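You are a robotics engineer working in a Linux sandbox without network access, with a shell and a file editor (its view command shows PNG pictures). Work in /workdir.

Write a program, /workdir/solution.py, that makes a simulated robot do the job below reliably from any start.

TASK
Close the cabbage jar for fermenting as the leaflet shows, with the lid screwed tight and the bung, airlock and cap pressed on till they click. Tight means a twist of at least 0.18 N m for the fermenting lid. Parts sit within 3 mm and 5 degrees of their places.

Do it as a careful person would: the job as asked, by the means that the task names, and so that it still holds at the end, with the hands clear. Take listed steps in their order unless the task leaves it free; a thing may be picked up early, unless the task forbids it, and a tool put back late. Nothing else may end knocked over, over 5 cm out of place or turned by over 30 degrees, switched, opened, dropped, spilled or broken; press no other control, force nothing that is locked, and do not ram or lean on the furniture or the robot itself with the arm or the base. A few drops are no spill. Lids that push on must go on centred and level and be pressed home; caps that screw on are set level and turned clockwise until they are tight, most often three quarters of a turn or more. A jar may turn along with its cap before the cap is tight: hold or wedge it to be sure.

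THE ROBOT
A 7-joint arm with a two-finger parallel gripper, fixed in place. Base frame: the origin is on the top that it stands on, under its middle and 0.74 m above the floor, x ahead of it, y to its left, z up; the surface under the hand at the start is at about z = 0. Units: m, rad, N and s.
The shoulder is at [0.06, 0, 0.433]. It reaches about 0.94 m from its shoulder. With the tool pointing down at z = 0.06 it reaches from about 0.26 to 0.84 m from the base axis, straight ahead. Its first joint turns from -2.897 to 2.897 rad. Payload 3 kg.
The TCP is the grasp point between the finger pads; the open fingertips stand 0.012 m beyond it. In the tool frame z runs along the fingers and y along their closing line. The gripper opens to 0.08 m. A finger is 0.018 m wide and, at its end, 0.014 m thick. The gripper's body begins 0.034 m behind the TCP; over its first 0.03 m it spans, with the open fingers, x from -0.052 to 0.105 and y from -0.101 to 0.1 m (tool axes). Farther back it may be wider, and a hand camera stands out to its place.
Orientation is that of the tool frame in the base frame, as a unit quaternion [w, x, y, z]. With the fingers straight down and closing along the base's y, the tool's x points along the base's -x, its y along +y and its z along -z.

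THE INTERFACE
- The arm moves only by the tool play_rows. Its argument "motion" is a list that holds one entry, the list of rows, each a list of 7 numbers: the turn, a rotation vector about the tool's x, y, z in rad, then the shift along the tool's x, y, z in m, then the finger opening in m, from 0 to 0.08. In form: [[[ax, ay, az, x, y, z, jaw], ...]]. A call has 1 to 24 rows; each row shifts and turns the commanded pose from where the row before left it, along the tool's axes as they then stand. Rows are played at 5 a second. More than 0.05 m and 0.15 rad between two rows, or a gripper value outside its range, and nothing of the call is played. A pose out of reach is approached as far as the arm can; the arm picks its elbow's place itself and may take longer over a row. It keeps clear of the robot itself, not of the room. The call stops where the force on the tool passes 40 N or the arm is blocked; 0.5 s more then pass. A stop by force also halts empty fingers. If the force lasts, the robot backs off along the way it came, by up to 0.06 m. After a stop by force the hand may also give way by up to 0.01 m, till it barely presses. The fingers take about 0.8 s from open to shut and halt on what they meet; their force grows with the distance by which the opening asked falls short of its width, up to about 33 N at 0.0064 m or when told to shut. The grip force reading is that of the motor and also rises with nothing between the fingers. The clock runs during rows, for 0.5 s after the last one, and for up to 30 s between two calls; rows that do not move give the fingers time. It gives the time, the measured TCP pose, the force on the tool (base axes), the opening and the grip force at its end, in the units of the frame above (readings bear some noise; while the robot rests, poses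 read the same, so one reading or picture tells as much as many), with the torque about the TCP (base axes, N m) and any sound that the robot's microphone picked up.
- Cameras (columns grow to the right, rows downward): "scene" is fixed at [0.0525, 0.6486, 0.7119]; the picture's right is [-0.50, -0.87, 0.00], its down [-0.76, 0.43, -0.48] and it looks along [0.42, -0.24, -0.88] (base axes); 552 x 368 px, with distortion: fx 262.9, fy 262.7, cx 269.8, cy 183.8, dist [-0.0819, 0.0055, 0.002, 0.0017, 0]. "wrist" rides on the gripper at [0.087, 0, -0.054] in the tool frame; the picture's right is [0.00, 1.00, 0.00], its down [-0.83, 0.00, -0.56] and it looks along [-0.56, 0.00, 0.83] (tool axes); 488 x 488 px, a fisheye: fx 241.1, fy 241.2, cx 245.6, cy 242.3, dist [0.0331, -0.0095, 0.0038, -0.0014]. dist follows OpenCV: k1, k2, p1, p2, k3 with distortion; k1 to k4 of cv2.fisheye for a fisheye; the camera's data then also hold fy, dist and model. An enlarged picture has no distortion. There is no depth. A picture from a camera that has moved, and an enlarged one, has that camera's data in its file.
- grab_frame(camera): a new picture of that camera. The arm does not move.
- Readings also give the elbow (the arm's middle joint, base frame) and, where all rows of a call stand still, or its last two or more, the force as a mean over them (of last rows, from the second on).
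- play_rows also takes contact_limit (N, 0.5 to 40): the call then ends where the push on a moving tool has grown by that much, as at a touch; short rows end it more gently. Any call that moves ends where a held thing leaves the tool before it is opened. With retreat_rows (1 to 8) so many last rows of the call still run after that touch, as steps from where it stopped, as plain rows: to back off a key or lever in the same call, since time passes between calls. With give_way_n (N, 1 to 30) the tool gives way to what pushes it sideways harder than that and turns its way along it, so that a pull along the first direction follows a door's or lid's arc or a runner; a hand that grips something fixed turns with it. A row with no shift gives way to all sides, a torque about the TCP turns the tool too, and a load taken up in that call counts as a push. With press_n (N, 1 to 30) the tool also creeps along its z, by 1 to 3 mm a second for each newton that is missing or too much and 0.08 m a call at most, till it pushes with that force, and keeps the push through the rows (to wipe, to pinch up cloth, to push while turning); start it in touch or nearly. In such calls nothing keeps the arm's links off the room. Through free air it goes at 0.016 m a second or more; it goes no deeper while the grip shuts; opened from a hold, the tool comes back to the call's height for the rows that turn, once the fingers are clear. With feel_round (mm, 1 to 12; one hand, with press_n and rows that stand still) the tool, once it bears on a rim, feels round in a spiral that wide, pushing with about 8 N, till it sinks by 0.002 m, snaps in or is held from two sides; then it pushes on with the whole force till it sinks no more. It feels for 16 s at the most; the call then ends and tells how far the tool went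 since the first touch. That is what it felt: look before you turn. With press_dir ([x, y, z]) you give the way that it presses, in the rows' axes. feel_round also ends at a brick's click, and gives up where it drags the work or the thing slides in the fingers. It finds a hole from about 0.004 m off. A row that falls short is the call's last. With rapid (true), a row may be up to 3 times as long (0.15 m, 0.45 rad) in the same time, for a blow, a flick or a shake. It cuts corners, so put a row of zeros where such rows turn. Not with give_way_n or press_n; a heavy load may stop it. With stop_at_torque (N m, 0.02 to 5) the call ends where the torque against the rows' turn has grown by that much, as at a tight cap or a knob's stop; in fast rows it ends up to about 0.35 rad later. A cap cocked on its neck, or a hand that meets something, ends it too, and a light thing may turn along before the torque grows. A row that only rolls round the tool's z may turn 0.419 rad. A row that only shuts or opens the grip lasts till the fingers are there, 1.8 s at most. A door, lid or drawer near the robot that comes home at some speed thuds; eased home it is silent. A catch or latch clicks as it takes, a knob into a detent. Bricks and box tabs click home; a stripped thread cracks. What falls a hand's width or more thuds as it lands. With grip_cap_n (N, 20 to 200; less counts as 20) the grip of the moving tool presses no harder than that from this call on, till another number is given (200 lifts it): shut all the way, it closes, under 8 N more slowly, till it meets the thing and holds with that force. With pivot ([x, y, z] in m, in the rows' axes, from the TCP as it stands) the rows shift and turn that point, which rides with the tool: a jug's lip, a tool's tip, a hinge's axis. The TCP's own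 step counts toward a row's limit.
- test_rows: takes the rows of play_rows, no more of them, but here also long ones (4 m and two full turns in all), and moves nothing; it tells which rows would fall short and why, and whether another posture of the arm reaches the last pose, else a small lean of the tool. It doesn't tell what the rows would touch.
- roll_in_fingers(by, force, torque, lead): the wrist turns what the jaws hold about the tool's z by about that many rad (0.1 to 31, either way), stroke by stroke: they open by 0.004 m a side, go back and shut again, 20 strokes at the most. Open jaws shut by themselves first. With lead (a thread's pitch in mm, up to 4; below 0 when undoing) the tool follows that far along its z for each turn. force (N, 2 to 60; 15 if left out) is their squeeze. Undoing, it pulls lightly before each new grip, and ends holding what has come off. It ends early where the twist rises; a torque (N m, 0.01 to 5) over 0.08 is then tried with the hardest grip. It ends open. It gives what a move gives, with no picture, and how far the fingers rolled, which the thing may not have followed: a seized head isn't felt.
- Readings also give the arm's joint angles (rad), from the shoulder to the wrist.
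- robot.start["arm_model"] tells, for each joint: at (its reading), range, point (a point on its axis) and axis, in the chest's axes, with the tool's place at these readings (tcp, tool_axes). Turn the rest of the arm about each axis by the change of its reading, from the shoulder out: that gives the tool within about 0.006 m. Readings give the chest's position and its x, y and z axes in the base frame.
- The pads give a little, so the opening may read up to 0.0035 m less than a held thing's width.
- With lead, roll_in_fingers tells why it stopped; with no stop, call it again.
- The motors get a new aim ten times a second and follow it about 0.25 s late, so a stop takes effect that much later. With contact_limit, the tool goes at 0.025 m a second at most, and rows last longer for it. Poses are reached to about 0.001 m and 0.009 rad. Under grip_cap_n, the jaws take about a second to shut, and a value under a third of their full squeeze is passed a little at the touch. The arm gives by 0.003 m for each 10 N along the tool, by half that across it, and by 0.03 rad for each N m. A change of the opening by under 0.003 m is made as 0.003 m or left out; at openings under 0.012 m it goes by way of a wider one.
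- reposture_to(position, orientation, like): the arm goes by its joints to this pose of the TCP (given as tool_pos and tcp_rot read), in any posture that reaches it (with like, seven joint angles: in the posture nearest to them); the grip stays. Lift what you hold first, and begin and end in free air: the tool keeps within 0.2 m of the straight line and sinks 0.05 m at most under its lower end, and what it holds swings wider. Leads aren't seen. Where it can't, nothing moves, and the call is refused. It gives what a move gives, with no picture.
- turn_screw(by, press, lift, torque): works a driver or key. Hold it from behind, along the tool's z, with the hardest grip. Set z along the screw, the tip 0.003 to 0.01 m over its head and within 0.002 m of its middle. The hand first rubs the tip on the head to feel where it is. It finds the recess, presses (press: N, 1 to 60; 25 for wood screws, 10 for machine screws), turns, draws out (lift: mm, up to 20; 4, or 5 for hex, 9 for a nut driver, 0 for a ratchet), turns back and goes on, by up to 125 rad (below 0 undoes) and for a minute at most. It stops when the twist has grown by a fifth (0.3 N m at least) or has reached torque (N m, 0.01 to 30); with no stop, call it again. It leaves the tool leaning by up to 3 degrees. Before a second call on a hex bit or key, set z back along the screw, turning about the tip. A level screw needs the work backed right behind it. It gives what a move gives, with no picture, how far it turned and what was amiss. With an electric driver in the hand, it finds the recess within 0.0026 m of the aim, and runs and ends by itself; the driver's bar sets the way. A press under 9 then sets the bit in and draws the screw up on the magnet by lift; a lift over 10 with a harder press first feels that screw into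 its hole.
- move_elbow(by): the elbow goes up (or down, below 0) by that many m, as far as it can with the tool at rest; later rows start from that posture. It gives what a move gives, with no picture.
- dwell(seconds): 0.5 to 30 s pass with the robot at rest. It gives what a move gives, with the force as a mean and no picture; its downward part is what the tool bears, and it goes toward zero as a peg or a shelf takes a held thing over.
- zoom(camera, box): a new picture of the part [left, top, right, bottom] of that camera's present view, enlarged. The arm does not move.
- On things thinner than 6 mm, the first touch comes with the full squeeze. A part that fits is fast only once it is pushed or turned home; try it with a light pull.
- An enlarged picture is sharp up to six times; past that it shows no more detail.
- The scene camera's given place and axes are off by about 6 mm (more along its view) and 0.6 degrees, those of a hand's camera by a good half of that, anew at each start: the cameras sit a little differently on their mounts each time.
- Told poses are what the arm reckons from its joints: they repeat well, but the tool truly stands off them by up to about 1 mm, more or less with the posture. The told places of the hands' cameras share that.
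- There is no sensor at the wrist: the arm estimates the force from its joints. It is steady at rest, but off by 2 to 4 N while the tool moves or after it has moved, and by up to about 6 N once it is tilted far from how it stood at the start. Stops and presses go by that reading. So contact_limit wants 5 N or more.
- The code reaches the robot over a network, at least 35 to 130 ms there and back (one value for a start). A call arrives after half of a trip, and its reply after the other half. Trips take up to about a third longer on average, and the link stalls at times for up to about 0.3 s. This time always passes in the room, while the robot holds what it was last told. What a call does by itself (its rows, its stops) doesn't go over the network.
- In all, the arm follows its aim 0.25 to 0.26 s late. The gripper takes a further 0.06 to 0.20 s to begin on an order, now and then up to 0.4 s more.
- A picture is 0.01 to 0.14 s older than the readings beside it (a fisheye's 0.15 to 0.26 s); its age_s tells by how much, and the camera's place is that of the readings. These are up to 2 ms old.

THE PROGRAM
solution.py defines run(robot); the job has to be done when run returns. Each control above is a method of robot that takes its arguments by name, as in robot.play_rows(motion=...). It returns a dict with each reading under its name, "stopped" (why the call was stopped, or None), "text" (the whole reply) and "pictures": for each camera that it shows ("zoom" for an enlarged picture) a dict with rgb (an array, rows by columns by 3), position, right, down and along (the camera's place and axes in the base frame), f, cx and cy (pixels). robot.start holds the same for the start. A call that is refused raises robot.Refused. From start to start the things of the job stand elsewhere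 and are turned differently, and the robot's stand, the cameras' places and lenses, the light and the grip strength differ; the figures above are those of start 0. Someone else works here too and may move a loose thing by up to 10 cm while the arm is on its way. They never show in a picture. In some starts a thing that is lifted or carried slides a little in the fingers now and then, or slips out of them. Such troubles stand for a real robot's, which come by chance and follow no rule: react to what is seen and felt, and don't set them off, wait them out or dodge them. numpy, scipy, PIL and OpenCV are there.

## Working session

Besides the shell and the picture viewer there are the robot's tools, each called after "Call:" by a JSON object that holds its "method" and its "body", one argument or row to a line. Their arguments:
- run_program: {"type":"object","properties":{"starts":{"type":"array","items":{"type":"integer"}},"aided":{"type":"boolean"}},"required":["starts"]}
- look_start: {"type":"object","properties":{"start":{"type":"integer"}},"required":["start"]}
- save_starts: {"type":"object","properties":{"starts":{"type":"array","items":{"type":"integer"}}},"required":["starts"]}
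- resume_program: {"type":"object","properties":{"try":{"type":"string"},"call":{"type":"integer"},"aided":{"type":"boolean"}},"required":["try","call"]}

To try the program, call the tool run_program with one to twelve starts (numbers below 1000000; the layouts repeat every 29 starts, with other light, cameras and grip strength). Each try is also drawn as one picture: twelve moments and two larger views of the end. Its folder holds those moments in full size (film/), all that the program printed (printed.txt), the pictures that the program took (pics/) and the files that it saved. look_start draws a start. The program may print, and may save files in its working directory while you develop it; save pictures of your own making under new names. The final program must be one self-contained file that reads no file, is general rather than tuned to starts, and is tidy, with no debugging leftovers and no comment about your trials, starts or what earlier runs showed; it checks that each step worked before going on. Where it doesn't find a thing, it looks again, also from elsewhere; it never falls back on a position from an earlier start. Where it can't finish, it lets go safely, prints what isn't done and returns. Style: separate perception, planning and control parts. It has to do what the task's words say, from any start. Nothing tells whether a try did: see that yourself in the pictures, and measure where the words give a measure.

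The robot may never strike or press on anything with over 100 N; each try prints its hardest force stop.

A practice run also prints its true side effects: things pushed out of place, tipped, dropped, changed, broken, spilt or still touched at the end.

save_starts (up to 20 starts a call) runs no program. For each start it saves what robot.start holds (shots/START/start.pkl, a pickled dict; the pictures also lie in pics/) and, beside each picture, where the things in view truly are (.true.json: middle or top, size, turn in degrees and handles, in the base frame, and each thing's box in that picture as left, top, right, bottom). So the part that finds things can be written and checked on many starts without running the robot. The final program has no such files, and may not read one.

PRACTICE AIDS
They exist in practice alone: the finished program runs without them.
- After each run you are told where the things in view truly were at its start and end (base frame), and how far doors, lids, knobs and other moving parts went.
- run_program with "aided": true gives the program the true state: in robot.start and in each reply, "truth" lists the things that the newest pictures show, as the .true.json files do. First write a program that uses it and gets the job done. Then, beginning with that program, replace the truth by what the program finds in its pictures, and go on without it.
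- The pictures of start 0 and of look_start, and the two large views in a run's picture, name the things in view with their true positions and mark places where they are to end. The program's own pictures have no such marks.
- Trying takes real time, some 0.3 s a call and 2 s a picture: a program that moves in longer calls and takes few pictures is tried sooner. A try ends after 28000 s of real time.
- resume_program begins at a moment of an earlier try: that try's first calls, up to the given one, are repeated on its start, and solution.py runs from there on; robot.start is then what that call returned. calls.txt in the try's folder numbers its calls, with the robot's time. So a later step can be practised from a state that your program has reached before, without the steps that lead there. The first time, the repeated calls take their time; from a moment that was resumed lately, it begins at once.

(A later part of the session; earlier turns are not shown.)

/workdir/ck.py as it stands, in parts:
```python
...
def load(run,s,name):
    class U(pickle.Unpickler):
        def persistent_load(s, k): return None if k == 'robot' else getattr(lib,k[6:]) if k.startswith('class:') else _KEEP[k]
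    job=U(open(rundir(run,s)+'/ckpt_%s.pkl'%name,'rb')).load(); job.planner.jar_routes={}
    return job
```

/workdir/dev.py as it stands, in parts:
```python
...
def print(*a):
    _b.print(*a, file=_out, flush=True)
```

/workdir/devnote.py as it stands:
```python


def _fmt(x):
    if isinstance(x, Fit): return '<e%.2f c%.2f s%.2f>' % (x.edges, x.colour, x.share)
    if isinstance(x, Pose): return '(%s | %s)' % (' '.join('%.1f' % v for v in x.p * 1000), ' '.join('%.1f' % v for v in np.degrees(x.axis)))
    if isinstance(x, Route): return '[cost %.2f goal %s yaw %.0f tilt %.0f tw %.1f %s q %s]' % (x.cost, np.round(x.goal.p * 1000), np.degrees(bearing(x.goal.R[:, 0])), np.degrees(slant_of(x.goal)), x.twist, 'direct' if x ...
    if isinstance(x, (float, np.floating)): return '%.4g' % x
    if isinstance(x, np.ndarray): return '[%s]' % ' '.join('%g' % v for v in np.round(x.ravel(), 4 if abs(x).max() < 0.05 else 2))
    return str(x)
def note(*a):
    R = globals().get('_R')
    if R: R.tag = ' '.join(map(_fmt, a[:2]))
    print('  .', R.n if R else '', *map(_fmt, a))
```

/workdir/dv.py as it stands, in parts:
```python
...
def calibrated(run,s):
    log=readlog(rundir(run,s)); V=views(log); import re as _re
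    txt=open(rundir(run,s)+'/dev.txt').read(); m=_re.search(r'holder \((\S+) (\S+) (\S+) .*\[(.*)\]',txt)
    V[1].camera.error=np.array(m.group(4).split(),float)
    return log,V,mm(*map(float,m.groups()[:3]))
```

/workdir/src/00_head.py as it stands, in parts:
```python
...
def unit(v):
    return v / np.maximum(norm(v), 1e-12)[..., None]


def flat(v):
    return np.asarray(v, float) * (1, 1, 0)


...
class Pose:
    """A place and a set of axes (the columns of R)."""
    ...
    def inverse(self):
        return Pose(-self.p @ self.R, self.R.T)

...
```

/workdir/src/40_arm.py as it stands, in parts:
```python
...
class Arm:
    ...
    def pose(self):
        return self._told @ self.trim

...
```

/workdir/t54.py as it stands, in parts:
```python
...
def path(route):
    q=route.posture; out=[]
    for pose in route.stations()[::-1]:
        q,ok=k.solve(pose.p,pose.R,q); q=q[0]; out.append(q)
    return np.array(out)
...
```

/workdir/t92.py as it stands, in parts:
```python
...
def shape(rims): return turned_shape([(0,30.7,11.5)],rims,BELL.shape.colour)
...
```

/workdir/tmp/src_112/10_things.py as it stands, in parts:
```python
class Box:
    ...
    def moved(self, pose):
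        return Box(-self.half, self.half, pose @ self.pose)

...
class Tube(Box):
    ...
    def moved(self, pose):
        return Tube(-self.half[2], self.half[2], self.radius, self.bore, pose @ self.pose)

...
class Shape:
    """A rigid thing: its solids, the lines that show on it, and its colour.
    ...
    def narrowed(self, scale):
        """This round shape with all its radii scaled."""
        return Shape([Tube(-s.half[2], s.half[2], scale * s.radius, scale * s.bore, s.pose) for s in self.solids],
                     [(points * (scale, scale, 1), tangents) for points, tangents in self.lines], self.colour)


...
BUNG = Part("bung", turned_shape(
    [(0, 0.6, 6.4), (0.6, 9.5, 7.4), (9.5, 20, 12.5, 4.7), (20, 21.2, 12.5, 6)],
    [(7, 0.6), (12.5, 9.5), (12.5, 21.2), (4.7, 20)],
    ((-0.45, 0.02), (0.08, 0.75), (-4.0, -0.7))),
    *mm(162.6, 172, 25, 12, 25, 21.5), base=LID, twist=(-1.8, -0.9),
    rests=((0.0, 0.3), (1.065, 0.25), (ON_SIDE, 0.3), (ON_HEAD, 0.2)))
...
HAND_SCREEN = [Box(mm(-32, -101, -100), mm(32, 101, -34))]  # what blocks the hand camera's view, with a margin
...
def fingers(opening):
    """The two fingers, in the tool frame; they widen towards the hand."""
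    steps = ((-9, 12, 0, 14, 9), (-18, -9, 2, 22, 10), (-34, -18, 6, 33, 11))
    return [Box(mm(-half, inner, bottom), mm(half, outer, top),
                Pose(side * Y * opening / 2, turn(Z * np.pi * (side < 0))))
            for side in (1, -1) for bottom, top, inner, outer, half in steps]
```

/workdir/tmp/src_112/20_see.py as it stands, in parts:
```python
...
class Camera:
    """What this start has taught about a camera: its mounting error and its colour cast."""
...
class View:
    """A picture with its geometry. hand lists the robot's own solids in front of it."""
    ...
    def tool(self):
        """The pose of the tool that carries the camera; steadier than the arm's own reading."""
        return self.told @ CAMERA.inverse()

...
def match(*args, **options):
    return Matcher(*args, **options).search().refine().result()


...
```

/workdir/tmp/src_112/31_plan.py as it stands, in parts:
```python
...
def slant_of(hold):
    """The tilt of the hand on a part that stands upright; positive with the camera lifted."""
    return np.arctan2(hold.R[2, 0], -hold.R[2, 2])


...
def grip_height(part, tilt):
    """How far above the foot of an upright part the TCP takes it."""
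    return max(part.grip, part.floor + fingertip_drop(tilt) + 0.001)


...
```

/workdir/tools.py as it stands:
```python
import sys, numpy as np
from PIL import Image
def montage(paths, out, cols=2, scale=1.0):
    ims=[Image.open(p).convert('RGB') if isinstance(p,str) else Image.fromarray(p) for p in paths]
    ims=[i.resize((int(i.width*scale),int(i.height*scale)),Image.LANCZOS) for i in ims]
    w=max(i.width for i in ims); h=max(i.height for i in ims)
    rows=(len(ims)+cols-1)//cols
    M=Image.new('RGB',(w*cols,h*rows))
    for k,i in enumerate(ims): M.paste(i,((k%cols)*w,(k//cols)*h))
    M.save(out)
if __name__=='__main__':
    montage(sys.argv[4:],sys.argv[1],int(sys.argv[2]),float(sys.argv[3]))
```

```bash
cd /workdir && grep -n "def find_in_hand" -A42 src/21_find.py; ls runs/102_start196/pics | head -100 | tr '\n' ' '; sed -n 1,140p src/21_find.py
```

```text
236:def find_in_hand(view, part, hold, gripped):
237-    """The tool's pose in the frame of the part between its fingers, or None if the part is gone.
238-
239-    The part is taken to have swung in the fingers only if that fits clearly better.
240-    The bung shrinks in the grip, which must not be taken for distance.
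241-    """
242-    tool, sway, squashed = view.tool, 0.04 if part.offset else 0.01, gripped and part is BUNG
243-    shifts, rated = (0.0003 if squashed else 0.003, 0.0005 if gripped else 0.002, 0.003), []
244-    for scale, swing in itertools.product((1.0, 0.96, 0.92) if squashed else (1.0,), (0.015, 0.08)):
245-        fit = match([view], part.shape.narrowed(scale), tool @ hold.inverse(), (*shifts, sway, swing, sway),
246-                    axes=tool.R, pivot=tool.p)
247-        rated.append((fit.edges + (scale - swing) / 2, fit))
248-    _, fit = max(rated, key=lambda entry: entry[0])
249-    note("in hand", part.name, fit, "shift", (tool.local(fit.pose.p) - hold.inverse().p) * 1000, "turn", np.degrees(turn_vector(tool.R.T @ fit.pose.R @ hold.R)), *["%.2f/%.1f" % (f.edges, np.degrees(turn_vector(tool.R.T @ f.pose.R @ hold.R))[1]) for _, f in rated])
250-    return fit.pose.inverse() @ tool if fit.edges > 0.45 else None
251-
252-
253-def find_on_jar(views, part, seat):
254-    """The pose of a part at or somewhat above its seat, from views from different sides."""
255-    spread = (0.0012, 0.0012, 0.0012, 0.02, 0.02, 0)
256-    fit = match(views, part.shape, seat, spread)
257-    note("on jar", part.name, fit, seat.inverse() @ fit.pose)
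258-    if fit.score < 0.6:
259-        rises = np.arange(0.006, part.mouth - part.seat + 0.006, 0.006)
260-        fit = best([match(views, part.shape, seat + Z * rise, (0.0036, 0.0036, 0.0036, sway, sway, 0))
261-                    for rise in rises for sway in (0.06, 0.25)], fit.score + 0.08) or fit
262-        note("on jar, wider", part.name, fit, seat.inverse() @ fit.pose)
263-    return fit.pose if fit.edges > 0.4 and fit.colour > 0.15 else None
264-
265-
266-class World:
267-    """What is known about the things on the table."""
268-
269-    def __init__(self):
270-        self.holder = self.neck = self.leaflet = self.block = self.wall = None
271-        self.clutter = {}  # the fit from the nearest view, for the bowl and the cabbage
272-        self.loose, self.last_seen, self.fitted = {}, {}, {}
273-        self.mistakes = {part: [] for part in PARTS}  # poses at which a part was thought to be, in vain
274-        self.table = TableTop()
275-        self.leeway = 0.0  # how much further off its axis a part may stand, now that it has proved hard to centre
276-
277-    def fixtures(self):
278-        placed = [(LEAFLET, self.leaflet), (BLOCK, self.block), (HOLDER, self.holder), (WALL, self.wall)]
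000_scene.json 000_scene.png 000_wrist.json 000_wrist.png 004_wrist.json 004_wrist.png 007_wrist.json 007_wrist.png 012_wrist.json 012_wrist.png 016_wrist.json 016_wrist.png 019_wrist.json 019_wrist.png 024_zoom.json 024_zoom.png 028_zoom.json 028_zoom.png 033_zoom.json 033_zoom.png 038_wrist.json 038_wrist.png 043_zoom.json 043_zoom.png 067_wrist.json 067_wrist.png 072_zoom.json 072_zoom.png 086_zoom.json 086_zoom.png 108_zoom.json 108_zoom.png 113_zoom.json 113_zoom.png 118_wrist.json 118_wrist.png 122_zoom.json 122_zoom.png 146_wrist.json 146_wrist.png 150_zoom.json 150_zoom.png 164_zoom.json 164_zoom.png 180_zoom.json 180_zoom.png 185_zoom.json 185_zoom.png 191_wrist.json 191_wrist.png 195_zoom.json 195_zoom.png 209_zoom.json 209_zoom.png 221_zoom.json 221_zoom.png 225_zoom.json 225_zoom.png 231_wrist.json 231_wrist.png 235_zoom.json 235_zoom.png 248_zoom.json 248_zoom.png 259_zoom.json 259_zoom.png 266_zoom.json 266_zoom.png 278_zoom.json 278_zoom.png 285_zoom.json 285_zoom.png 294_zoom.json 294_zoom.png 303_zoom.json 303_zoom.png 319_zoom.json 319_zoom.png 324_zoom.json 324_zoom.png 328_wrist.json 328_wrist.png 332_zoom.json 332_zoom.png 345_zoom.json 345_zoom.png 362_zoom.json 362_zoom.png 374_wrist.json 374_wrist.png 379_wrist.json 379_wrist.png 383_zoom.json 383_zoom.png 395_zoom.json 395_zoom.png 408_wrist.json 408_wrist.png 412_wrist.json 412_wrist.png 

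def best(fits, least):
    """The fit with the highest score, if that is at least the given one."""
    return max((fit for fit in fits if fit.score >= least), key=lambda fit: fit.score, default=None)


def find_holder(view):
    """The jar's holder, sought around every patch of shredded cabbage."""
    fits = []
    for place, _ in blobs(view, KRAUT, 0.08, 0.008, wood_around=0):
        for yaw in np.arange(4) * np.pi / 8:
            guess = Pose(flat(place), turn(Z * yaw))
            fits.append(match([view], HOLDER, guess, on_table(0.012, 0.15), screens=GLASS.at(guess)))
    return best([fit for fit in fits if fit.share > 0.25], 0.42)


def sighting(view, shape, guess, spread, **options):
    """A shape's outline, the pixels where the view shows it, and their weights; or None."""
    fit = match([view], shape, guess, spread, **options)
    if fit.edges < 0.5:
        return None
    outline = Outline(view, shape, fit.pose, options.get("screens", ()))
    offset, contrast = view.find_edges(outline.pixels, outline.normals, 2)
    return outline, outline.pixels + offset[:, None] * outline.normals, np.clip(contrast / 8, 0, 1)


def calibrate(holder, holder_views, open_hand_views):
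    """Fits the hand camera's mounting error and the holder's pose together, to the holder from
    different sides and to the finger pads. Returns the holder's pose, or None if they disagree."""
    far = [sighting(view, HOLDER, holder, (0.006, 0.006, 0.004, 0.015, 0.015, 0.03), screens=GLASS.at(holder))
           for view in holder_views]
    near = [sighting(view.unscreened(), OPEN_PADS, view.tool, (0.003, 0.003, 0.005, 0.01, 0.01, 0.01), axes=view.told.R)
            for view in open_hand_views]
    far, near = list(filter(None, far)), list(filter(None, near))
    if len(far) < 2 or not near:
        return None
    spread = np.r_[0.003, 0.003, 0.005, [0.006] * 3, 0.02, 0.02, 0.001, 0.1]

    def holder_at(state):
        return holder.turned(Z * state[9]) + state[6:9]

    def misses(state, sightings):
        return np.concatenate([
            ((outline.view.project(pose @ outline.points, state[:6]) - seen) * outline.normals).sum(1) * weight
            for outline, seen, weight in sightings
            for pose in [holder_at(state) if sightings is far else outline.view.tool]])

    state = least_squares(lambda s: np.r_[misses(s * spread, far), misses(s * spread, near), 0.5 * s],
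                          np.zeros(10), loss="soft_l1", f_scale=0.5).x * spread
    note("calibrated", len(far), len(near), [np.median(abs(misses(state, group))) for group in (far, near)])
    if max(np.median(abs(misses(state, group))) for group in (far, near)) > 0.8:
        return None
    holder_views[0].camera.error = state[:6]
    return holder_at(state)


def is_round(lean):
    """Whether a part at this lean looks the same from all sides."""
    return np.sin(lean) < 0.3


def seeker(view, part, pose, spread, screens):
    """A matcher for a part that has slid on the table by about spread."""
    yaw_spread = 0 if is_round(pose.lean) else min(0.3, 60 * spread)
    return Matcher([view], part.shape, pose, on_table(spread, yaw_spread), pivot=part.middle(pose), screens=screens)


def follow(view, part, pose, spread, screens=()):
    """Finds a part on the table again, within about spread of where it was."""
    return seeker(view, part, pose, spread, screens).search().refine().result()


def patch_height(part, lean):
    """How high over the table the middle of a resting part's patch of colour lies."""
    height = part.middle(part.resting(np.zeros(3), lean))[2]
    return min(height, 0.017) if is_round(lean) else height


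def fit_rests(view, part, place, level, rests, screens, yaw=0.0):
    """Fits of a part that shows at a place, for each of the given ways of resting on a top at that level."""
    fits = []
    for lean, _ in rests:
        rise = patch_height(part, lean)
        spot = view.eye + (place - view.eye) * (level + rise - view.eye[2]) / (place[2] - view.eye[2]) - Z * rise
        yaws = (0.0,) if is_round(lean) else yaw + np.arange(8) * np.pi / 4
        seekers = [seeker(view, part, part.resting(spot, lean, angle), 0.2 * part.radius + 0.004, screens).search()
                   for angle in yaws]
        fits += [matcher.refine().result() for matcher in sorted(seekers, key=lambda matcher: -matcher.merit)[:3]]
    return fits


def rated(view, part, pose, screens):
    """How well a part fits at a pose, allowing for small errors in the camera's place."""
    slack = (0.001, 0.001, 0.001, 0.015, 0.015, 0.015)
    fit = Matcher([view], part.shape, pose, slack, pivot=part.middle(pose), screens=screens).refine().result()
    return replace(fit, pose=pose)


def fit_propped(view, part, guesses, screens):
    """The fit of a part that leans on something, from guesses in its ordinary rests; or None."""
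    fits = []
    for pose in guesses:
        for spread in (0.2, 0.1):
            fit = match([view], part.shape, pose, [spread * part.radius] * 3 + [spread] * 3,
                        pivot=part.middle(pose), screens=screens)
            pose = fit.pose
        fits.append(fit)
    note("propped", part.name, *[(_fmt(fit), _fmt(fit.pose)) for fit in fits])
    return best([fit for fit in fits if fit.edges > 0.65 and -0.004 < part.spot(fit.pose)[2] < 0.035], 0.55)


def find_part(view, part, rests, screens, level):
    """Every place where the view seems to show the part: on the table, or on a top at a higher level."""
    area = 0.0022 if part is AIRLOCK else np.pi * (part.radius ** 2 - 0.6 * part.offset ** 2)
    rise = patch_height(part, rests[0][0])
    fits = [best(fit_rests(view, part, place, level, rests, screens, yaw), 0.45)
            for place, yaw in blobs(view, part.shape.colour, level + rise, area, wood_around=0.0 if level else 0.3)
            if view.shows(place, screens) and (not level or distance(screens, place - Z * (rise + 0.001)) < 0)]
    return [fit for fit in fits if fit and fit.share > 0.4]


def right_face(view, pose):
    """The seal's pose, turned over if need be: only its foot shows a dark groove between two bright rims."""
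    facing = unit(view.eye - SEAL.middle(pose)) @ pose.axis
    rings = pose @ (Z * SEAL.height * (facing > 0)
                    + mm(35.2, 38.7, 42.2)[:, None, None] * heading(np.arange(60) * np.pi / 30))
    inner, middle, outer = sample(view.tint[..., 0] + view.tint[..., 2], view.project(rings))
    darker = ((inner + outer) / 2 - middle)[view.shows(rings[1])]
    note("groove", np.median(darker), facing)
    if abs(facing) < 0.35 or (np.mean(darker > 0.25) > 0.5) == (facing < 0):
        return pose
    return SEAL.resting(SEAL.spot(pose), np.pi - pose.lean, bearing(-pose.axis) * (not is_round(pose.lean)))


def find_block(view):
    """The drying block, sought around every small dark spot that could be one of its holes."""
    fits = []
    for place, _ in blobs(view, SHADOW, 0.022, 0.00015):
        for yaw in np.arange(16) * np.pi / 8:
```

```bash
cd /workdir && cat src/20_see.py
```

```text
# ======================================================================================
# Perception
# ======================================================================================

class Camera:
    """What this start has taught about a camera: its mounting error and its colour cast."""

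    def __init__(self):
        self.error = np.zeros(6)
        self.wood_seen = []

    @property
    def wood(self):
        return np.median(self.wood_seen, 0) if self.wood_seen else np.array([0.24, -0.45, 4.95])


class View:
    """A picture with its geometry. hand lists the robot's own solids in front of it."""

    def __init__(self, picture, camera, hand=()):
        self.camera, self.hand = camera, list(hand)
        axes = np.transpose([picture["right"], picture["down"], picture["along"]])
        self.told = Pose(picture["position"], Rotation.from_matrix(axes).as_matrix())
        self.focal = np.array([picture["f"], picture.get("fy", picture["f"])], float)
        self.centre = np.array([picture["cx"], picture["cy"]], float)
        self.fisheye = picture.get("model") == "fisheye"
        self.dist = np.array(picture.get("dist", np.zeros(5)), float)
        self.rgb = np.ascontiguousarray(picture["rgb"], np.uint8)
        self.size = np.array(self.rgb.shape[1::-1])
        red, green, blue = np.moveaxis(np.log(cv2.GaussianBlur(
            self.rgb.astype(np.float32), (0, 0), 0.6) + 6), 2, 0)
        self.tint = np.stack([red - green, blue - green, green], -1)
        self.cache = {}

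    def learn_wood(self):
        woody = ((self.tint > (0.12, -0.9, 4.0)) & (self.tint < (0.5, -0.22, 6.0))).all(-1)
        if woody.mean() > 0.05:
            self.camera.wood_seen.append(np.median(self.tint[woody], 0))

    def pose(self, error=None):
        error = self.camera.error if error is None else error
        return self.told @ Pose(error[:3], turn(error[3:]))

    @property
    def eye(self):
        return self.pose().p

    @property
    def tool(self):
        """The pose of the tool that carries the camera; steadier than the arm's own reading."""
        return self.told @ CAMERA.inverse()

    def unscreened(self):
        """This view, for looking at the hand itself."""
        view = copy.copy(self)
        view.hand = []
        return view

    def pixel_size(self, point):
        """The length at a point that one pixel spans."""
        return norm(point - self.eye) / self.focal[0]

    def project(self, points, error=None):
        """Pixel coordinates; far outside the picture for points that the lens cannot see."""
        local = self.pose(error).local(points)
        across = np.maximum(norm(local[..., :2]), 1e-9)
        angle = np.arctan2(across, local[..., 2])
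        if self.fisheye:
            bent = angle * np.polyval([*self.dist[::-1], 1], angle ** 2)
            plane = local[..., :2] * (bent / across)[..., None]
        else:
            plane = local[..., :2] / np.maximum(local[..., 2:], 1e-6)
            if self.dist.any():
                k1, k2, p1, p2, k3 = self.dist
                r2 = (plane ** 2).sum(-1, keepdims=True)
                plane = (plane * (1 + r2 * (k1 + r2 * (k2 + r2 * k3)) + 2 * (plane @ (p2, p1))[..., None])
                         + r2 * (p2, p1))
        return np.where((angle < 1.06)[..., None], plane * self.focal + self.centre, -1e4)

    def at_height(self, pixels, z):
        """The points at height z that the pixels look at (NaN above the horizon)."""
        plane = ((np.reshape(pixels, (-1, 2)) - self.centre) / self.focal)[:, None]
        undistort = cv2.fisheye.undistortPoints if self.fisheye else cv2.undistortPoints
        plane = undistort(plane, np.eye(3), self.dist)[:, 0]
        pose = self.pose()
        rays = np.c_[plane, np.ones(len(plane))] @ pose.R.T
        length = np.where(rays[:, 2] < -0.05, (z - pose.p[2]) / np.minimum(rays[:, 2], -0.05), np.nan)
        return pose.p + rays * length[:, None]

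    def contains(self, pixels, border=2):
        return ((pixels >= border) & (pixels <= self.size - 1 - border)).all(-1)

    def shows(self, points, screens=()):
        """Whether the points are in the picture, and behind neither the hand nor a screen."""
        shown, eye = self.contains(self.project(points)), self.eye
        for solid in [*self.hand, *screens]:
            shown &= ~solid.hides(points, eye)
        return shown

    def _cached(self, key, make):
        if key not in self.cache:
            self.cache[key] = make()
        return self.cache[key]

    def likeness(self, colour, blur=0):
        """How well each pixel matches a colour range, 0 to 1."""
        def make():
            if blur:
                return cv2.GaussianBlur(self.likeness(colour), (0, 0), blur)
            low, high = np.transpose(colour) + self.camera.wood
            depth = np.minimum(self.tint - low, high - self.tint) / (0.06, 0.08, 0.25)
            return np.clip(depth + 0.5, 0, 1).min(-1).astype(np.float32)
        return self._cached((colour, blur), make)

    @property
    def lab(self):
        return self._cached("lab", lambda: cv2.GaussianBlur(
            cv2.cvtColor(self.rgb, cv2.COLOR_RGB2LAB) * np.float32([0.6, 1, 1]), (0, 0), 0.8))

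    def edge_field(self, blur):
        """Saturated structure tensor (xx, xy, yy), spread out so that near misses score."""
        def make():
            if blur:
                return cv2.GaussianBlur(self.edge_field(0), (0, 0), blur) * np.float32(np.sqrt(blur))
            gx, gy = (cv2.Sobel(self.lab, -1, *order, scale=1 / 8) for order in ((1, 0), (0, 1)))
            tensor = np.stack([(a * b).sum(-1) for a, b in ((gx, gx), (gx, gy), (gy, gy))], -1)
            return tensor / (tensor[..., :1] + tensor[..., 2:] + 16)
        return self._cached(("edges", blur), make)

    def find_edges(self, pixels, normals, reach):
        """Offset along each normal to the best edge within reach, and that edge's contrast."""
        ticks = np.arange(-reach - 1.5, reach + 1.51, 0.5)
        line = pixels[:, None] + ticks[None, :, None] * normals[:, None]
        side = (normals[:, ::-1] * (1, -1))[:, None]
        profile = sum(sample(self.lab, line + k * side) for k in (-1.5, 0, 1.5)) / 3
        step = norm(profile[:, 4:] - profile[:, :-4])
        before, here, after, ticks = step[:, :-2], step[:, 1:-1], step[:, 2:], ticks[3:-3]
        merit = (np.minimum(here, 20) * ((here >= before) & (here > after))
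                 * np.exp(-0.5 * (ticks / (0.7 * reach)) ** 2))
        pick = np.arange(len(pixels)), merit.argmax(1)
        a, b, c = before[pick], here[pick], after[pick]
        offset = ticks[pick[1]] + 0.25 * (a - c) / np.minimum(a - 2 * b + c, -1e-6)
        found = merit[pick] > 0
        return np.where(found, offset, 0), np.where(found, b, 0)


def sample(image, pixels):
    """Bilinear lookup for any array of pixel coordinates; zero outside the picture."""
    points = np.reshape(pixels, (-1, 2)).astype(np.float32)
    padded = np.resize(points, (len(points) // 1024 + 1, 1024, 2))
    values = cv2.remap(image, padded, None, cv2.INTER_LINEAR).reshape(-1, *image.shape[2:])
    return values[:len(points)].reshape(*np.shape(pixels)[:-1], *image.shape[2:])


class Outline:
    """The points of a shape's edges that a view shows, in the shape's own frame."""

    def __init__(self, view, shape, pose, screens=()):
        eye = pose.local(view.eye)
        lines = shape.lines + [line for solid in shape.solids for line in self._flanks(solid, eye)]
        points, tangents = (np.concatenate(column) for column in zip(*lines))
        sight = unit(eye - points)
        across = unit(np.cross(tangents, sight))
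        way = np.linspace(0, 2, 81)[None, 1:, None] ** 2 * shape.size / 2 * sight[:, None]
        open_to_eye = distance(shape.solids, points[:, None] + way).min(1) > -3e-4
        through, margin = np.concatenate([way, -way], 1), np.clip(1.5 * view.pixel_size(pose.p), 0.001, 0.0015)
        covered = [distance(shape.solids, (points + side * margin * across)[:, None] + through).min(1) < 0
                   for side in (1, -1)]
        across[covered[0]] *= -1
        border = covered[0] != covered[1]
        keep = open_to_eye & view.shows(pose @ points, screens)
        self.share = keep.sum() / max(open_to_eye.sum(), 1)
        self.view, self.colour, self.points, self.border = view, shape.colour, points[keep], border[keep]
        self.pixels = view.project(pose @ self.points)
        along = unit(view.project(pose @ (points + 1e-4 * tangents)[keep]) - self.pixels)
        outward = view.project(pose @ (points + 1e-4 * across)[keep]) - self.pixels
        self.normals = along[:, ::-1] * (1, -1)
        self.normals *= np.where((self.normals * outward).sum(1) < 0, -1, 1)[:, None]

    @staticmethod
    def _flanks(solid, eye):
        if not isinstance(solid, Tube) or solid.half[2] < 0.0035 or norm(eye[:2]) < 1.05 * solid.radius:
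            return []
        heights = np.linspace(-0.8, 0.8, int(solid.half[2] / 0.001))[:, None] * solid.half[2] * Z
        spread = np.arccos(solid.radius / norm(eye[:2]))
        return [(solid.pose @ (solid.radius * heading(bearing(eye) + side * spread) + heights),
                 np.tile(Z, (len(heights), 1))) for side in (1, -1)]

    def edge_score(self, pixels, blur):
        nx, ny = self.normals.T
        weights = np.stack([nx * nx, 2 * nx * ny, ny * ny], -1)
        return (sample(self.view.edge_field(blur), pixels) * weights).sum(-1).mean(-1)

    def colour_score(self, pixels, blur, depth):
        """The shape's colour just inside its border, less that just outside."""
        if self.colour is None or not self.border.any():
            return np.zeros(pixels.shape[:-2])
        likeness, pixels = self.view.likeness(self.colour, blur), pixels[..., self.border, :]
        step = depth * self.normals[self.border]
        return (sample(likeness, pixels - step) - sample(likeness, pixels + step)).mean(-1)


@dataclass
class Fit:
    pose: Pose
    pixel: float           # size of a pixel at the shape
    edges: float = 0.0     # share of the outline that lies on an edge in the picture
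    colour: float = 0.0    # contrast of the shape's colour across its border
    share: float = 0.0     # share of the outline that nothing hides

    @property
    def score(self):
        return (self.edges + self.colour) / 2


class Matcher:
    """Fits a shape to one or more views, starting from a guess.

    spread gives the guess's uncertainty as three shifts and three turns, in the given axes and
    about the given pivot; a zero holds that freedom fixed.
    """

    def __init__(self, views, shape, guess, spread, axes=None, pivot=None, screens=()):
        self.views, self.shape, self.screens = views, shape, screens
        self.frame = Pose(guess.p if pivot is None else pivot, axes)
        self.guess = self.frame.inverse() @ guess
        self.spread = np.array(spread, float)
        self.pixel = views[0].pixel_size(guess.p)
        self.state, self.merit = np.zeros(6), 0.0

    @property
    def pose(self):
        change = self.state * self.spread
        return self.frame @ Pose(change[:3], turn(change[3:])) @ self.guess

    def _outlines(self):
        outlines = (Outline(view, self.shape, self.pose, self.screens) for view in self.views)
        return [outline for outline in outlines if len(outline.points) > 10]

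    def _pixels(self, outline, states):
        change = states * self.spread
        points = (self.guess @ outline.points) @ turn(change[:, 3:]).transpose(0, 2, 1)
        return outline.view.project(self.frame @ (points + change[:, None, :3]))

    def _likeness(self, outline, states, blur):
        pixels = self._pixels(outline, states)
        return outline.edge_score(pixels, blur) + outline.colour_score(pixels, blur, 1.5 * blur)

    def _misses(self, outline, reach):
        """For each outline point: how it moves with the state, its nearest edge, and the contrast."""
        pixels = self._pixels(outline, self.state + np.r_[np.zeros((1, 6)), 0.01 * np.eye(6)])
        slopes = ((pixels[1:] - pixels[0]) * outline.normals).sum(-1).T / 0.01
        return slopes, *outline.view.find_edges(pixels[0], outline.normals, np.ceil(reach))

    def search(self):
        """Random search from coarse to fine, on colour and edges."""
        stride = self.spread * np.repeat((1, self.shape.size / 2), 3) / self.pixel
        random, reach, outlines = np.random.default_rng(0), stride.max(), self._outlines()
        count = min(60 * 2 ** np.count_nonzero(stride > 0.2 * reach), 700)
        while reach > 0.7 and outlines:
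            blur = 2 ** int(np.clip(np.log2(reach / 2), 0, 3))
            states = random.normal(size=(count, 6)) * np.minimum(1, reach / np.maximum(stride, 1e-9))
            states = self.state + states * (stride > 0) * (np.arange(count) > 0)[:, None]
            score = np.mean([self._likeness(outline, states, blur) for outline in outlines], 0)
            score -= 0.006 * (states ** 2).sum(1)
            self.state, self.merit = states[score.argmax()], score.max()
            reach /= 2.2
        return self

    def refine(self):
        """Robust least squares on the distances to the nearest edges."""
        slack = max(0.6, 1.5e-4 / self.pixel)
        for reach in (5 * slack, 3 * slack):
            outlines = self._outlines()
            for _ in range(3 if outlines else 0):
                misses = [self._misses(outline, reach) for outline in outlines]
                slopes, offset, contrast = map(np.concatenate, zip(*misses))
                step = np.zeros(6)
                for _ in range(3):
                    weight = np.clip(contrast / 8, 0, 1) / (1 + ((offset - slopes @ step) / slack) ** 2)
                    weighted = slopes.T * weight * 40 / len(weight) / slack ** 2
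                    step = np.linalg.solve(weighted @ slopes + np.eye(6), weighted @ offset - self.state)
                self.state = self.state + step
        return self

    def result(self):
        slack, ratings = max(1.0, 4e-4 / self.pixel), []
        for outline in self._outlines():
            offset, contrast = outline.view.find_edges(outline.pixels, outline.normals, np.ceil(2 * slack))
            ratings.append(((np.clip(contrast / 3 - 0.7, 0, 1) * (abs(offset) <= slack)).mean(),
                            outline.colour_score(outline.pixels, 0, max(1.5, 0.001 / self.pixel)), outline.share))
        return Fit(self.pose, self.pixel, *(np.mean(ratings, 0) if ratings else ()))


def match(*args, **options):
    return Matcher(*args, **options).search().refine().result()


def on_table(shift, turn_spread=0.0):
    """The spread of something that can only slide and turn on the table."""
    return (shift, shift, 0, 0, 0, turn_spread)


def blobs(view, colour, z, area, wood_around=0.3):
    """Patches of a colour that have about the given area, if they lie at height z, and wood
    around them. Gives each one's place and the heading of its longest extent."""
    mask = cv2.morphologyEx((view.likeness(colour) > 0.5).astype(np.uint8), cv2.MORPH_CLOSE, np.ones((3, 3)))
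    count, labels, stats, centres = cv2.connectedComponentsWithStats(mask)
    found = []
    for label, place in zip(range(1, count), view.at_height(centres, z)[1:]):
        if not norm(flat(place)) < 1.15:
            continue
        pixel = view.pixel_size(place)
        if stats[label, 4] < 8 or not 0.15 < stats[label, 4] * pixel ** 2 / area < 4:
            continue
        if not view.shows(place):
            continue
        rows, columns = np.nonzero(labels == label)
        pixels = np.c_[columns, rows].astype(np.float32)
        hull = cv2.convexHull(pixels)[:, 0]
        around = hull + unit(hull - centres[label]) * max(3, 0.008 / pixel)
        around = np.linspace(around, np.roll(around, 1, 0), 4).reshape(-1, 2)
        if sample(view.likeness(WOOD), around).mean() < wood_around:
            continue
        points = view.at_height(pixels[::len(pixels) // 300 + 1], z)
        if np.isfinite(points).all():
            direction = np.linalg.eigh(np.cov(points.T))[1][:, -1]
            found.append((view.at_height((hull.min(0) + hull.max(0)) / 2, z)[0], bearing(direction)))
    return found
```

```bash
cd /workdir && python - <<'EOF'
from PIL import Image
import glob
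ims=[Image.open(f'runs/102_start196/pics/{n}_zoom.png').resize((400,400)) for n in (235,248,259,303,319,332) ]
W=Image.new('RGB',(1200,800))
for i,im in enumerate(ims): W.paste(im,((i%3)*400,(i//3)*400))
W.save('tmp/m.png')
EOF
grep -n zoom runs/102_start196/calls.txt | sed -n 14,30p | cut -c1-120
```

```text
164:164 273.2 s zoom
177:177 289.4 s zoom
188:188 302.0 s zoom
192:192 308.7 s zoom
201:201 345.9 s zoom
213:213 363.4 s zoom
223:223 380.9 s zoom
230:230 393.2 s zoom
241:241 408.5 s zoom
248:248 420.5 s zoom
256:256 432.8 s zoom
264:264 448.4 s zoom
280:280 467.2 s zoom
284:284 473.9 s zoom
292:292 494.5 s zoom
304:304 510.1 s zoom
320:320 532.3 s zoom
```

View /workdir/tmp/m.png

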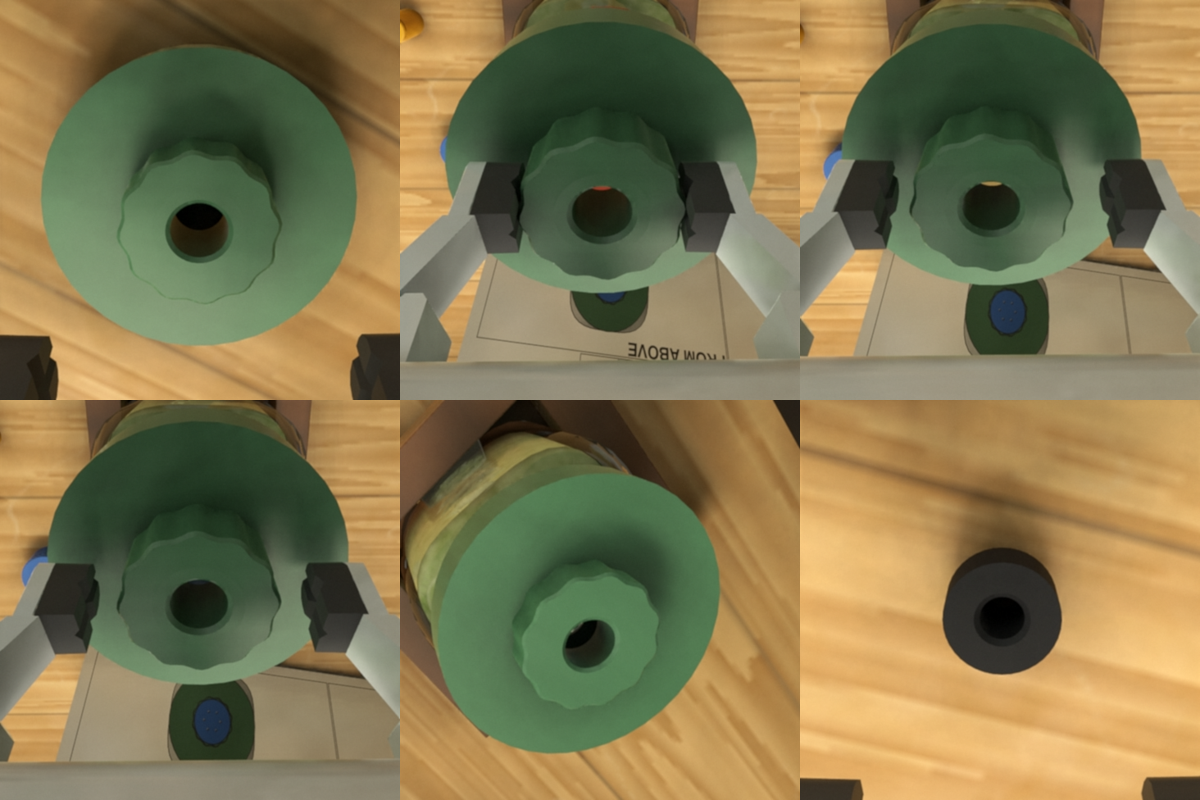

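```bash
cd /workdir && ls runs/102_start196/pics/*zoom.png | sed 's/.*\///' | tr '\n' ' ' | cut -c300-900; python - <<'EOF'
from PIL import Image
import glob
fs=sorted(glob.glob('runs/102_start196/pics/*zoom.png'))
calls=[int(l.split()[0]) for l in open('runs/102_start196/calls.txt') if 'zoom' in l]
m=dict(zip(calls,fs)); print([(c,m[c][-12:]) for c in (304,320,352,384,399,427)])
ims=[Image.open(m[n]).resize((440,440)) for n in (304,320,352,384,399,427) ]
W=Image.new('RGB',(1320,880))
for i,im in enumerate(ims): W.paste(im,((i%3)*440,(i//3)*440))
W.save('tmp/m.png')
EOF
```

```text
294_zoom.png 303_zoom.png 319_zoom.png 324_zoom.png 332_zoom.png 345_zoom.png 362_zoom.png 383_zoom.png 395_zoom.png 416_zoom.png 429_zoom.png 444_zoom.png 452_zoom.png 456_zoom.png 474_zoom.png 492_zoom.png 496_zoom.png 505_zoom.png 514_zoom.png 527_zoom.png 555_zoom.png 559_zoom.png 567_zoom.png 581_zoom.png 593_zoom.png 597_zoom.png 606_zoom.png 618_zoom.png 634_zoom.png 639_zoom.png 
[(304, '345_zoom.png'), (320, '362_zoom.png'), (352, '395_zoom.png'), (384, '429_zoom.png'), (399, '444_zoom.png'), (427, '474_zoom.png')]
```

View /workdir/tmp/m.png

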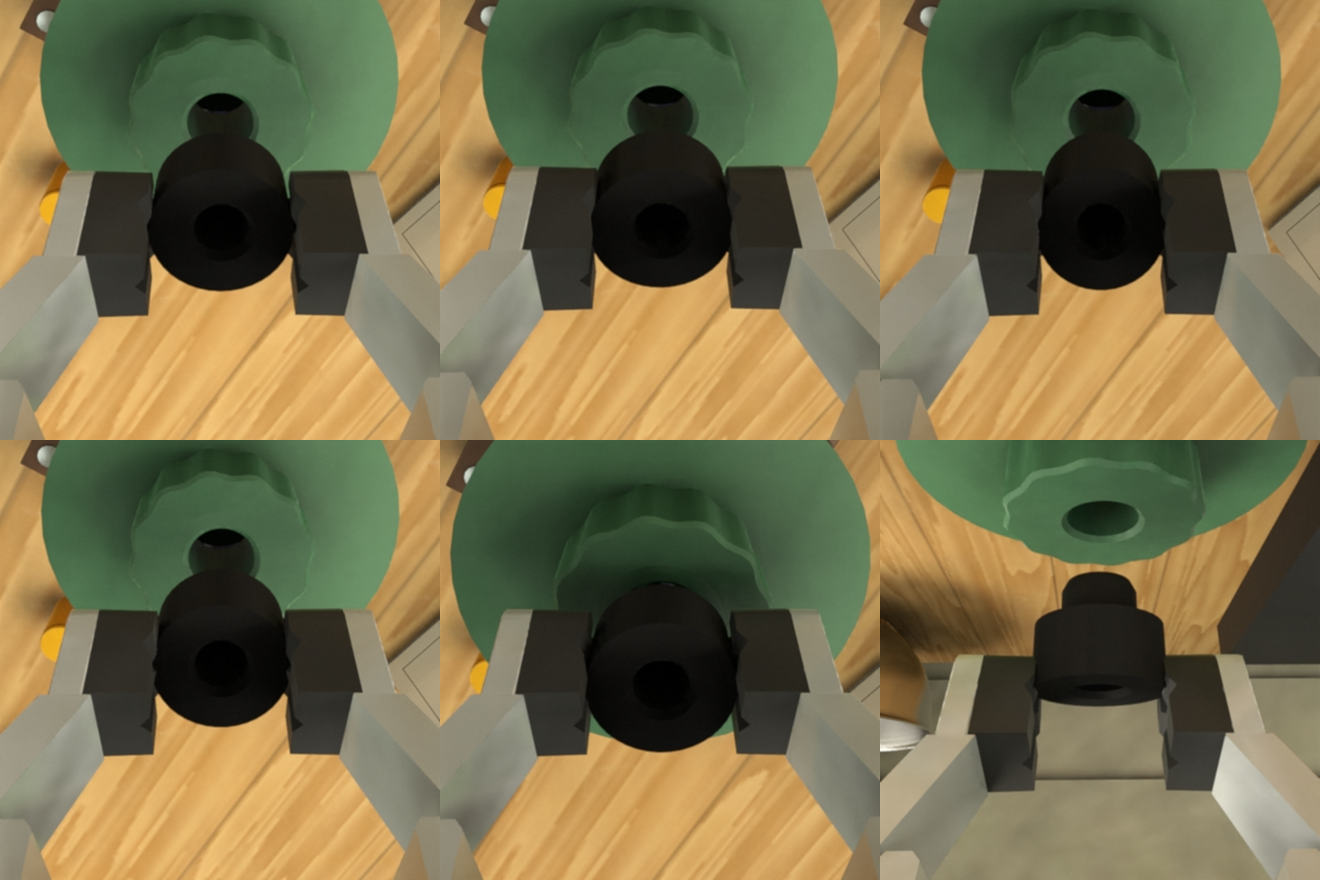

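```bash
cd /workdir && cat ck.py; grep -n "def grip_height" -A12 src/31_plan.py; grep -n "def slant_of" -A5 src/31_plan.py; grep -n narrowed src/*.py; grep -l "in hand bung" runs/09[5-9]*/dev.txt runs/10[0-2]*/dev.txt | wc -l; grep -h "in hand bung" runs/09[5-9]*/dev.txt runs/10[0-2]*/dev.txt | wc -l; ls -t t*.py | head -5; cat lg.py
```

```text
from dv import *
import pickle,lib
from lib import _fmt
_KEEP = {k: v for k, v in vars(lib).items() if isinstance(v, (Part, Shape))}
_KEEP.update({'STAND%d' % i: s for i, s in enumerate(STAND)})
def load(run,s,name):
    class U(pickle.Unpickler):
        def persistent_load(s, k): return None if k == 'robot' else getattr(lib,k[6:]) if k.startswith('class:') else _KEEP[k]
    job=U(open(rundir(run,s)+'/ckpt_%s.pkl'%name,'rb')).load(); job.planner.jar_routes={}
    return job
79:def grip_height(part, tilt):
80-    """How far above the foot of an upright part the TCP takes it."""
81-    return max(part.grip, part.floor + fingertip_drop(tilt) + 0.001)
82-
83-
84-@functools.lru_cache
85-def standing_grips(part):
86-    """Grips on an upright part: the tool's pose in the part's frame, the opening on the way, and a cost."""
87-    return [(Pose(R=turn(Z * yaw)) @ Pose((0, offset, grip_height(part, tilt)), hand_down(0.0, tilt)),
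88-             part.width + 0.016, 0.8 * abs(tilt))
89-            for yaw, tilt, offset in itertools.product(YAWS, TILTS, {part.offset, -part.offset})]
90-
91-
57:def slant_of(hold):
58-    """The tilt of the hand on a part that stands upright; positive with the camera lifted."""
59-    return np.arctan2(hold.R[2, 0], -hold.R[2, 2])
60-
61-
62-def fingertip_drop(tilt):
src/10_things.py:102:    def narrowed(self, scale):
src/21_find.py:245:        fit = match([view], part.shape.narrowed(scale), tool @ hold.inverse(), (*shifts, sway, swing, sway),
35
75
t96.py
t95.py
t94.py
t93.py
t92.py
import sys,numpy as np
from data import *
log=readlog(rundir(int(sys.argv[1]),sys.argv[2]))
for spec in sys.argv[3:]:
    lo,hi=map(int,(spec+'-'+spec).split('-')[:2])
    for i in range(lo,min(hi+1,len(log))):
        n,k,r,t=log[i]; kk={a:(np.round(b,3).tolist() if isinstance(b,list) else b) for a,b in k.items() if a not in('motion','orientation','press_dir')}
        if 'motion' in k: m=np.array(k['motion'][0]); kk['rows']=len(m); kk['sum']=np.round(m[:,:6].sum(0),4).tolist(); kk['jaw']=round(m[-1,6],4)
        if not isinstance(r,dict): print(i,n,kk,r); continue
        print(i,n,kk,'->',*[r.get(a) for a in('tool_pos','opening','wrist_force','torque','heard','stopped') if r.get(a) is not None], np.round(r['joint angles'],2) if 'joint angles' in r and '-q' in sys.argv[0:1]+[__import__('os').environ.get('Q','')] else '', r['text'][:200] if n=='test_rows' else '')
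```

```bash
cd /workdir && cat dv.py data.py | head -80
```

```text
import importlib,subprocess,sys,glob,numpy as np,cv2,time
from data import *
from tools import montage
import os,tempfile; _d=tempfile.mkdtemp(dir='/workdir/tmp',prefix='lib'); import atexit,shutil; atexit.register(shutil.rmtree,_d)
open(_d+'/lib.py','w').write(''.join(open(f).read() for f in sorted(glob.glob('/workdir/src/*.py')))+open('/workdir/devnote.py').read())
sys.path.insert(0,_d)
import lib as S
from lib import *
NAME={DISC:'follower disc',WEIGHT:'stoneware weight',SEAL:'rim seal',LID:'fermenting lid',BUNG:'rubber bung',AIRLOCK:'airlock',BELL:'airlock bell',CAP:'airlock cap'}
def toolpose(r): return Pose(r['tool_pos'],Rotation.from_quat(np.roll(r['tcp_rot'],-1)).as_matrix())
def views(log):
    cams={'wrist':Camera(),'scene':Camera()}; out=[]; last=None
    for n,(name,k,r,tag) in enumerate(log):
        if not isinstance(r,dict): continue
        if 'tool_pos' in r: last=r
        for cam,p in (r.get('pictures') or {}).items():
            c=k.get('camera','wrist' if cam=='zoom' else cam); t=toolpose(last)
            hand=[s.moved(t) for s in (HAND_SCREEN if c=='wrist' else HAND_BODY)+fingers(last['opening'])]
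            v=View(p,cams[c],hand); v.tag=tag; v.n=n; v.cam=c; v.zoom=cam=='zoom'; v.reading=t; v.opening=last['opening']; v.truth={t['name']:t for t in r.get('truth') or []}
            if not v.zoom: v.learn_wood()
            out.append(v)
    return out
def overlay(v,items,scale=1,crop=None,text=''):
    im=v.rgb.copy(); o=np.zeros(2)
    if crop is not None:
        c=v.project(crop[0]); h=crop[1]/v.pixel_size(crop[0]); scale=crop[2]/(2*h); o=c-h
        im=cv2.warpAffine(im,np.array([[scale,0,-o[0]*scale],[0,scale,-o[1]*scale]]),(crop[2],crop[2]),flags=cv2.INTER_CUBIC)
    elif scale!=1: im=cv2.warpAffine(im,np.array([[scale,0,0],[0,scale,0.]]),tuple((v.size*scale).astype(int).tolist()),flags=cv2.INTER_CUBIC)
    for it in items:
        ol=Outline(v,*it)
        for p,b in zip(ol.pixels,ol.border): cv2.circle(im,tuple(np.round((p-o)*scale).astype(int).tolist()),1,(255,0,255) if b else (0,255,255),-1)
    if text: cv2.putText(im,text,(3,14),0,0.45,(255,255,255),3); cv2.putText(im,text,(3,14),0,0.45,(0,0,0),1)
    return im
def calibrated(run,s):
    log=readlog(rundir(run,s)); V=views(log); import re as _re
    txt=open(rundir(run,s)+'/dev.txt').read(); m=_re.search(r'holder \((\S+) (\S+) (\S+) .*\[(.*)\]',txt)
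    V[1].camera.error=np.array(m.group(4).split(),float)
    return log,V,mm(*map(float,m.groups()[:3]))
import pickle,glob,numpy as np
def readlog(d):
    out=[]
    with open(d+'/log.pkl','rb') as f:
        while True:
            try: out.append(pickle.load(f))
            except (EOFError,pickle.UnpicklingError): break
    return out
def rundir(n,s): return glob.glob(f'/workdir/runs/{n:03d}_start{s}')[0]
def survey(s): return readlog(rundir(32 if s<8 else 33,s))
def pictures(log):
    out=[]
    for name,k,r,tag in log:
        if isinstance(r,dict):
            for cam,p in (r.get('pictures') or {}).items(): out.append(dict(tag=tag,cam=k.get('camera',cam),zoom=cam=='zoom',pic=p,reply=r,truth={t['name']:t for t in r.get('truth') or []}))
    return out
def truth(log,first=True):
    T={}
    for name,k,r,tag in log:
        if isinstance(r,dict):
            for t in r.get('truth') or []:
                if first: T.setdefault(t['name'],t)
                else: T[t['name']]=t
    return T
```

```bash
cd /workdir && cat > t97.py <<'EOF'
from ck import *
import re,os
if not os.path.exists('tmp/inhand.pkl'):
    out=[]
    for d in sorted(glob.glob('runs/09[5-9]_*')+glob.glob('runs/10[0-2]_*')):
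        try: txt=open(d+'/dev.txt').read()
        except Exception: continue
        lines=[l for l in txt.split('\n') if 'in hand bung' in l]
        if not lines or 'holder (' not in txt: continue
        run,s=re.match(r'runs/(\d+)_start(\d+)',d).groups()
        log,V,h=calibrated(int(run),s)
        for l in lines:
            n=int(l.split()[0]); v=[v for v in V if v.n==n][0]
            out.append((run,s,n,l[:100],[p for p in log[n][2]['pictures'].values()][0],v.camera.error,v.camera.wood,v.opening))
    pickle.dump(out,open('tmp/inhand.pkl','wb'))
def oval(shape,scale,y):
    return Shape(shape.narrowed(scale).solids,[(p-(1-scale)*np.outer(p@y,y),t) for p,t in shape.lines],shape.colour)
for run,s,n,l,pic,err,wood,opening in pickle.load(open('tmp/inhand.pkl','rb')):
    cam=Camera(); cam.error=err; cam.wood_seen=[wood]; v=View(pic,cam); tool=v.tool
    v.hand=[x.moved(tool) for x in HAND_SCREEN+fingers(opening)]
    hold=Pose(R=tool.R); hold.p=Z*grip_height(BUNG,slant_of(hold)); res=[]
    for kind,scale in (('r',1),('r',.96),('r',.92),('o',.93),('o',.86)):
        sh=BUNG.shape.narrowed(scale) if kind=='r' else oval(BUNG.shape,scale,hold.R[:,1])
        f=match([v],sh,tool@hold.inverse(),(0.0003,0.0005,0.003,0.01,0.015,0.01),axes=tool.R,pivot=tool.p)
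        d=(f.pose.p-(tool@hold.inverse()).p)*1000
        res.append('%.2f/%.2f/%+.1f,%+.1f'%(f.edges,f.colour,d@unit(flat(tool.R[:,0])),d[2]))
    print(s,n,'%.1f'%(opening*1000),'%3d'%np.degrees(slant_of(hold)),*res)
EOF
python t97.py 2>&1 | cut -c1-200 | head -90
```

```text
Traceback (most recent call last):
  File "/workdir/t97.py", line 13, in <module>
    n=int(l.split()[0]); v=[v for v in V if v.n==n][0]
ValueError: invalid literal for int() with base 10: '.'
```

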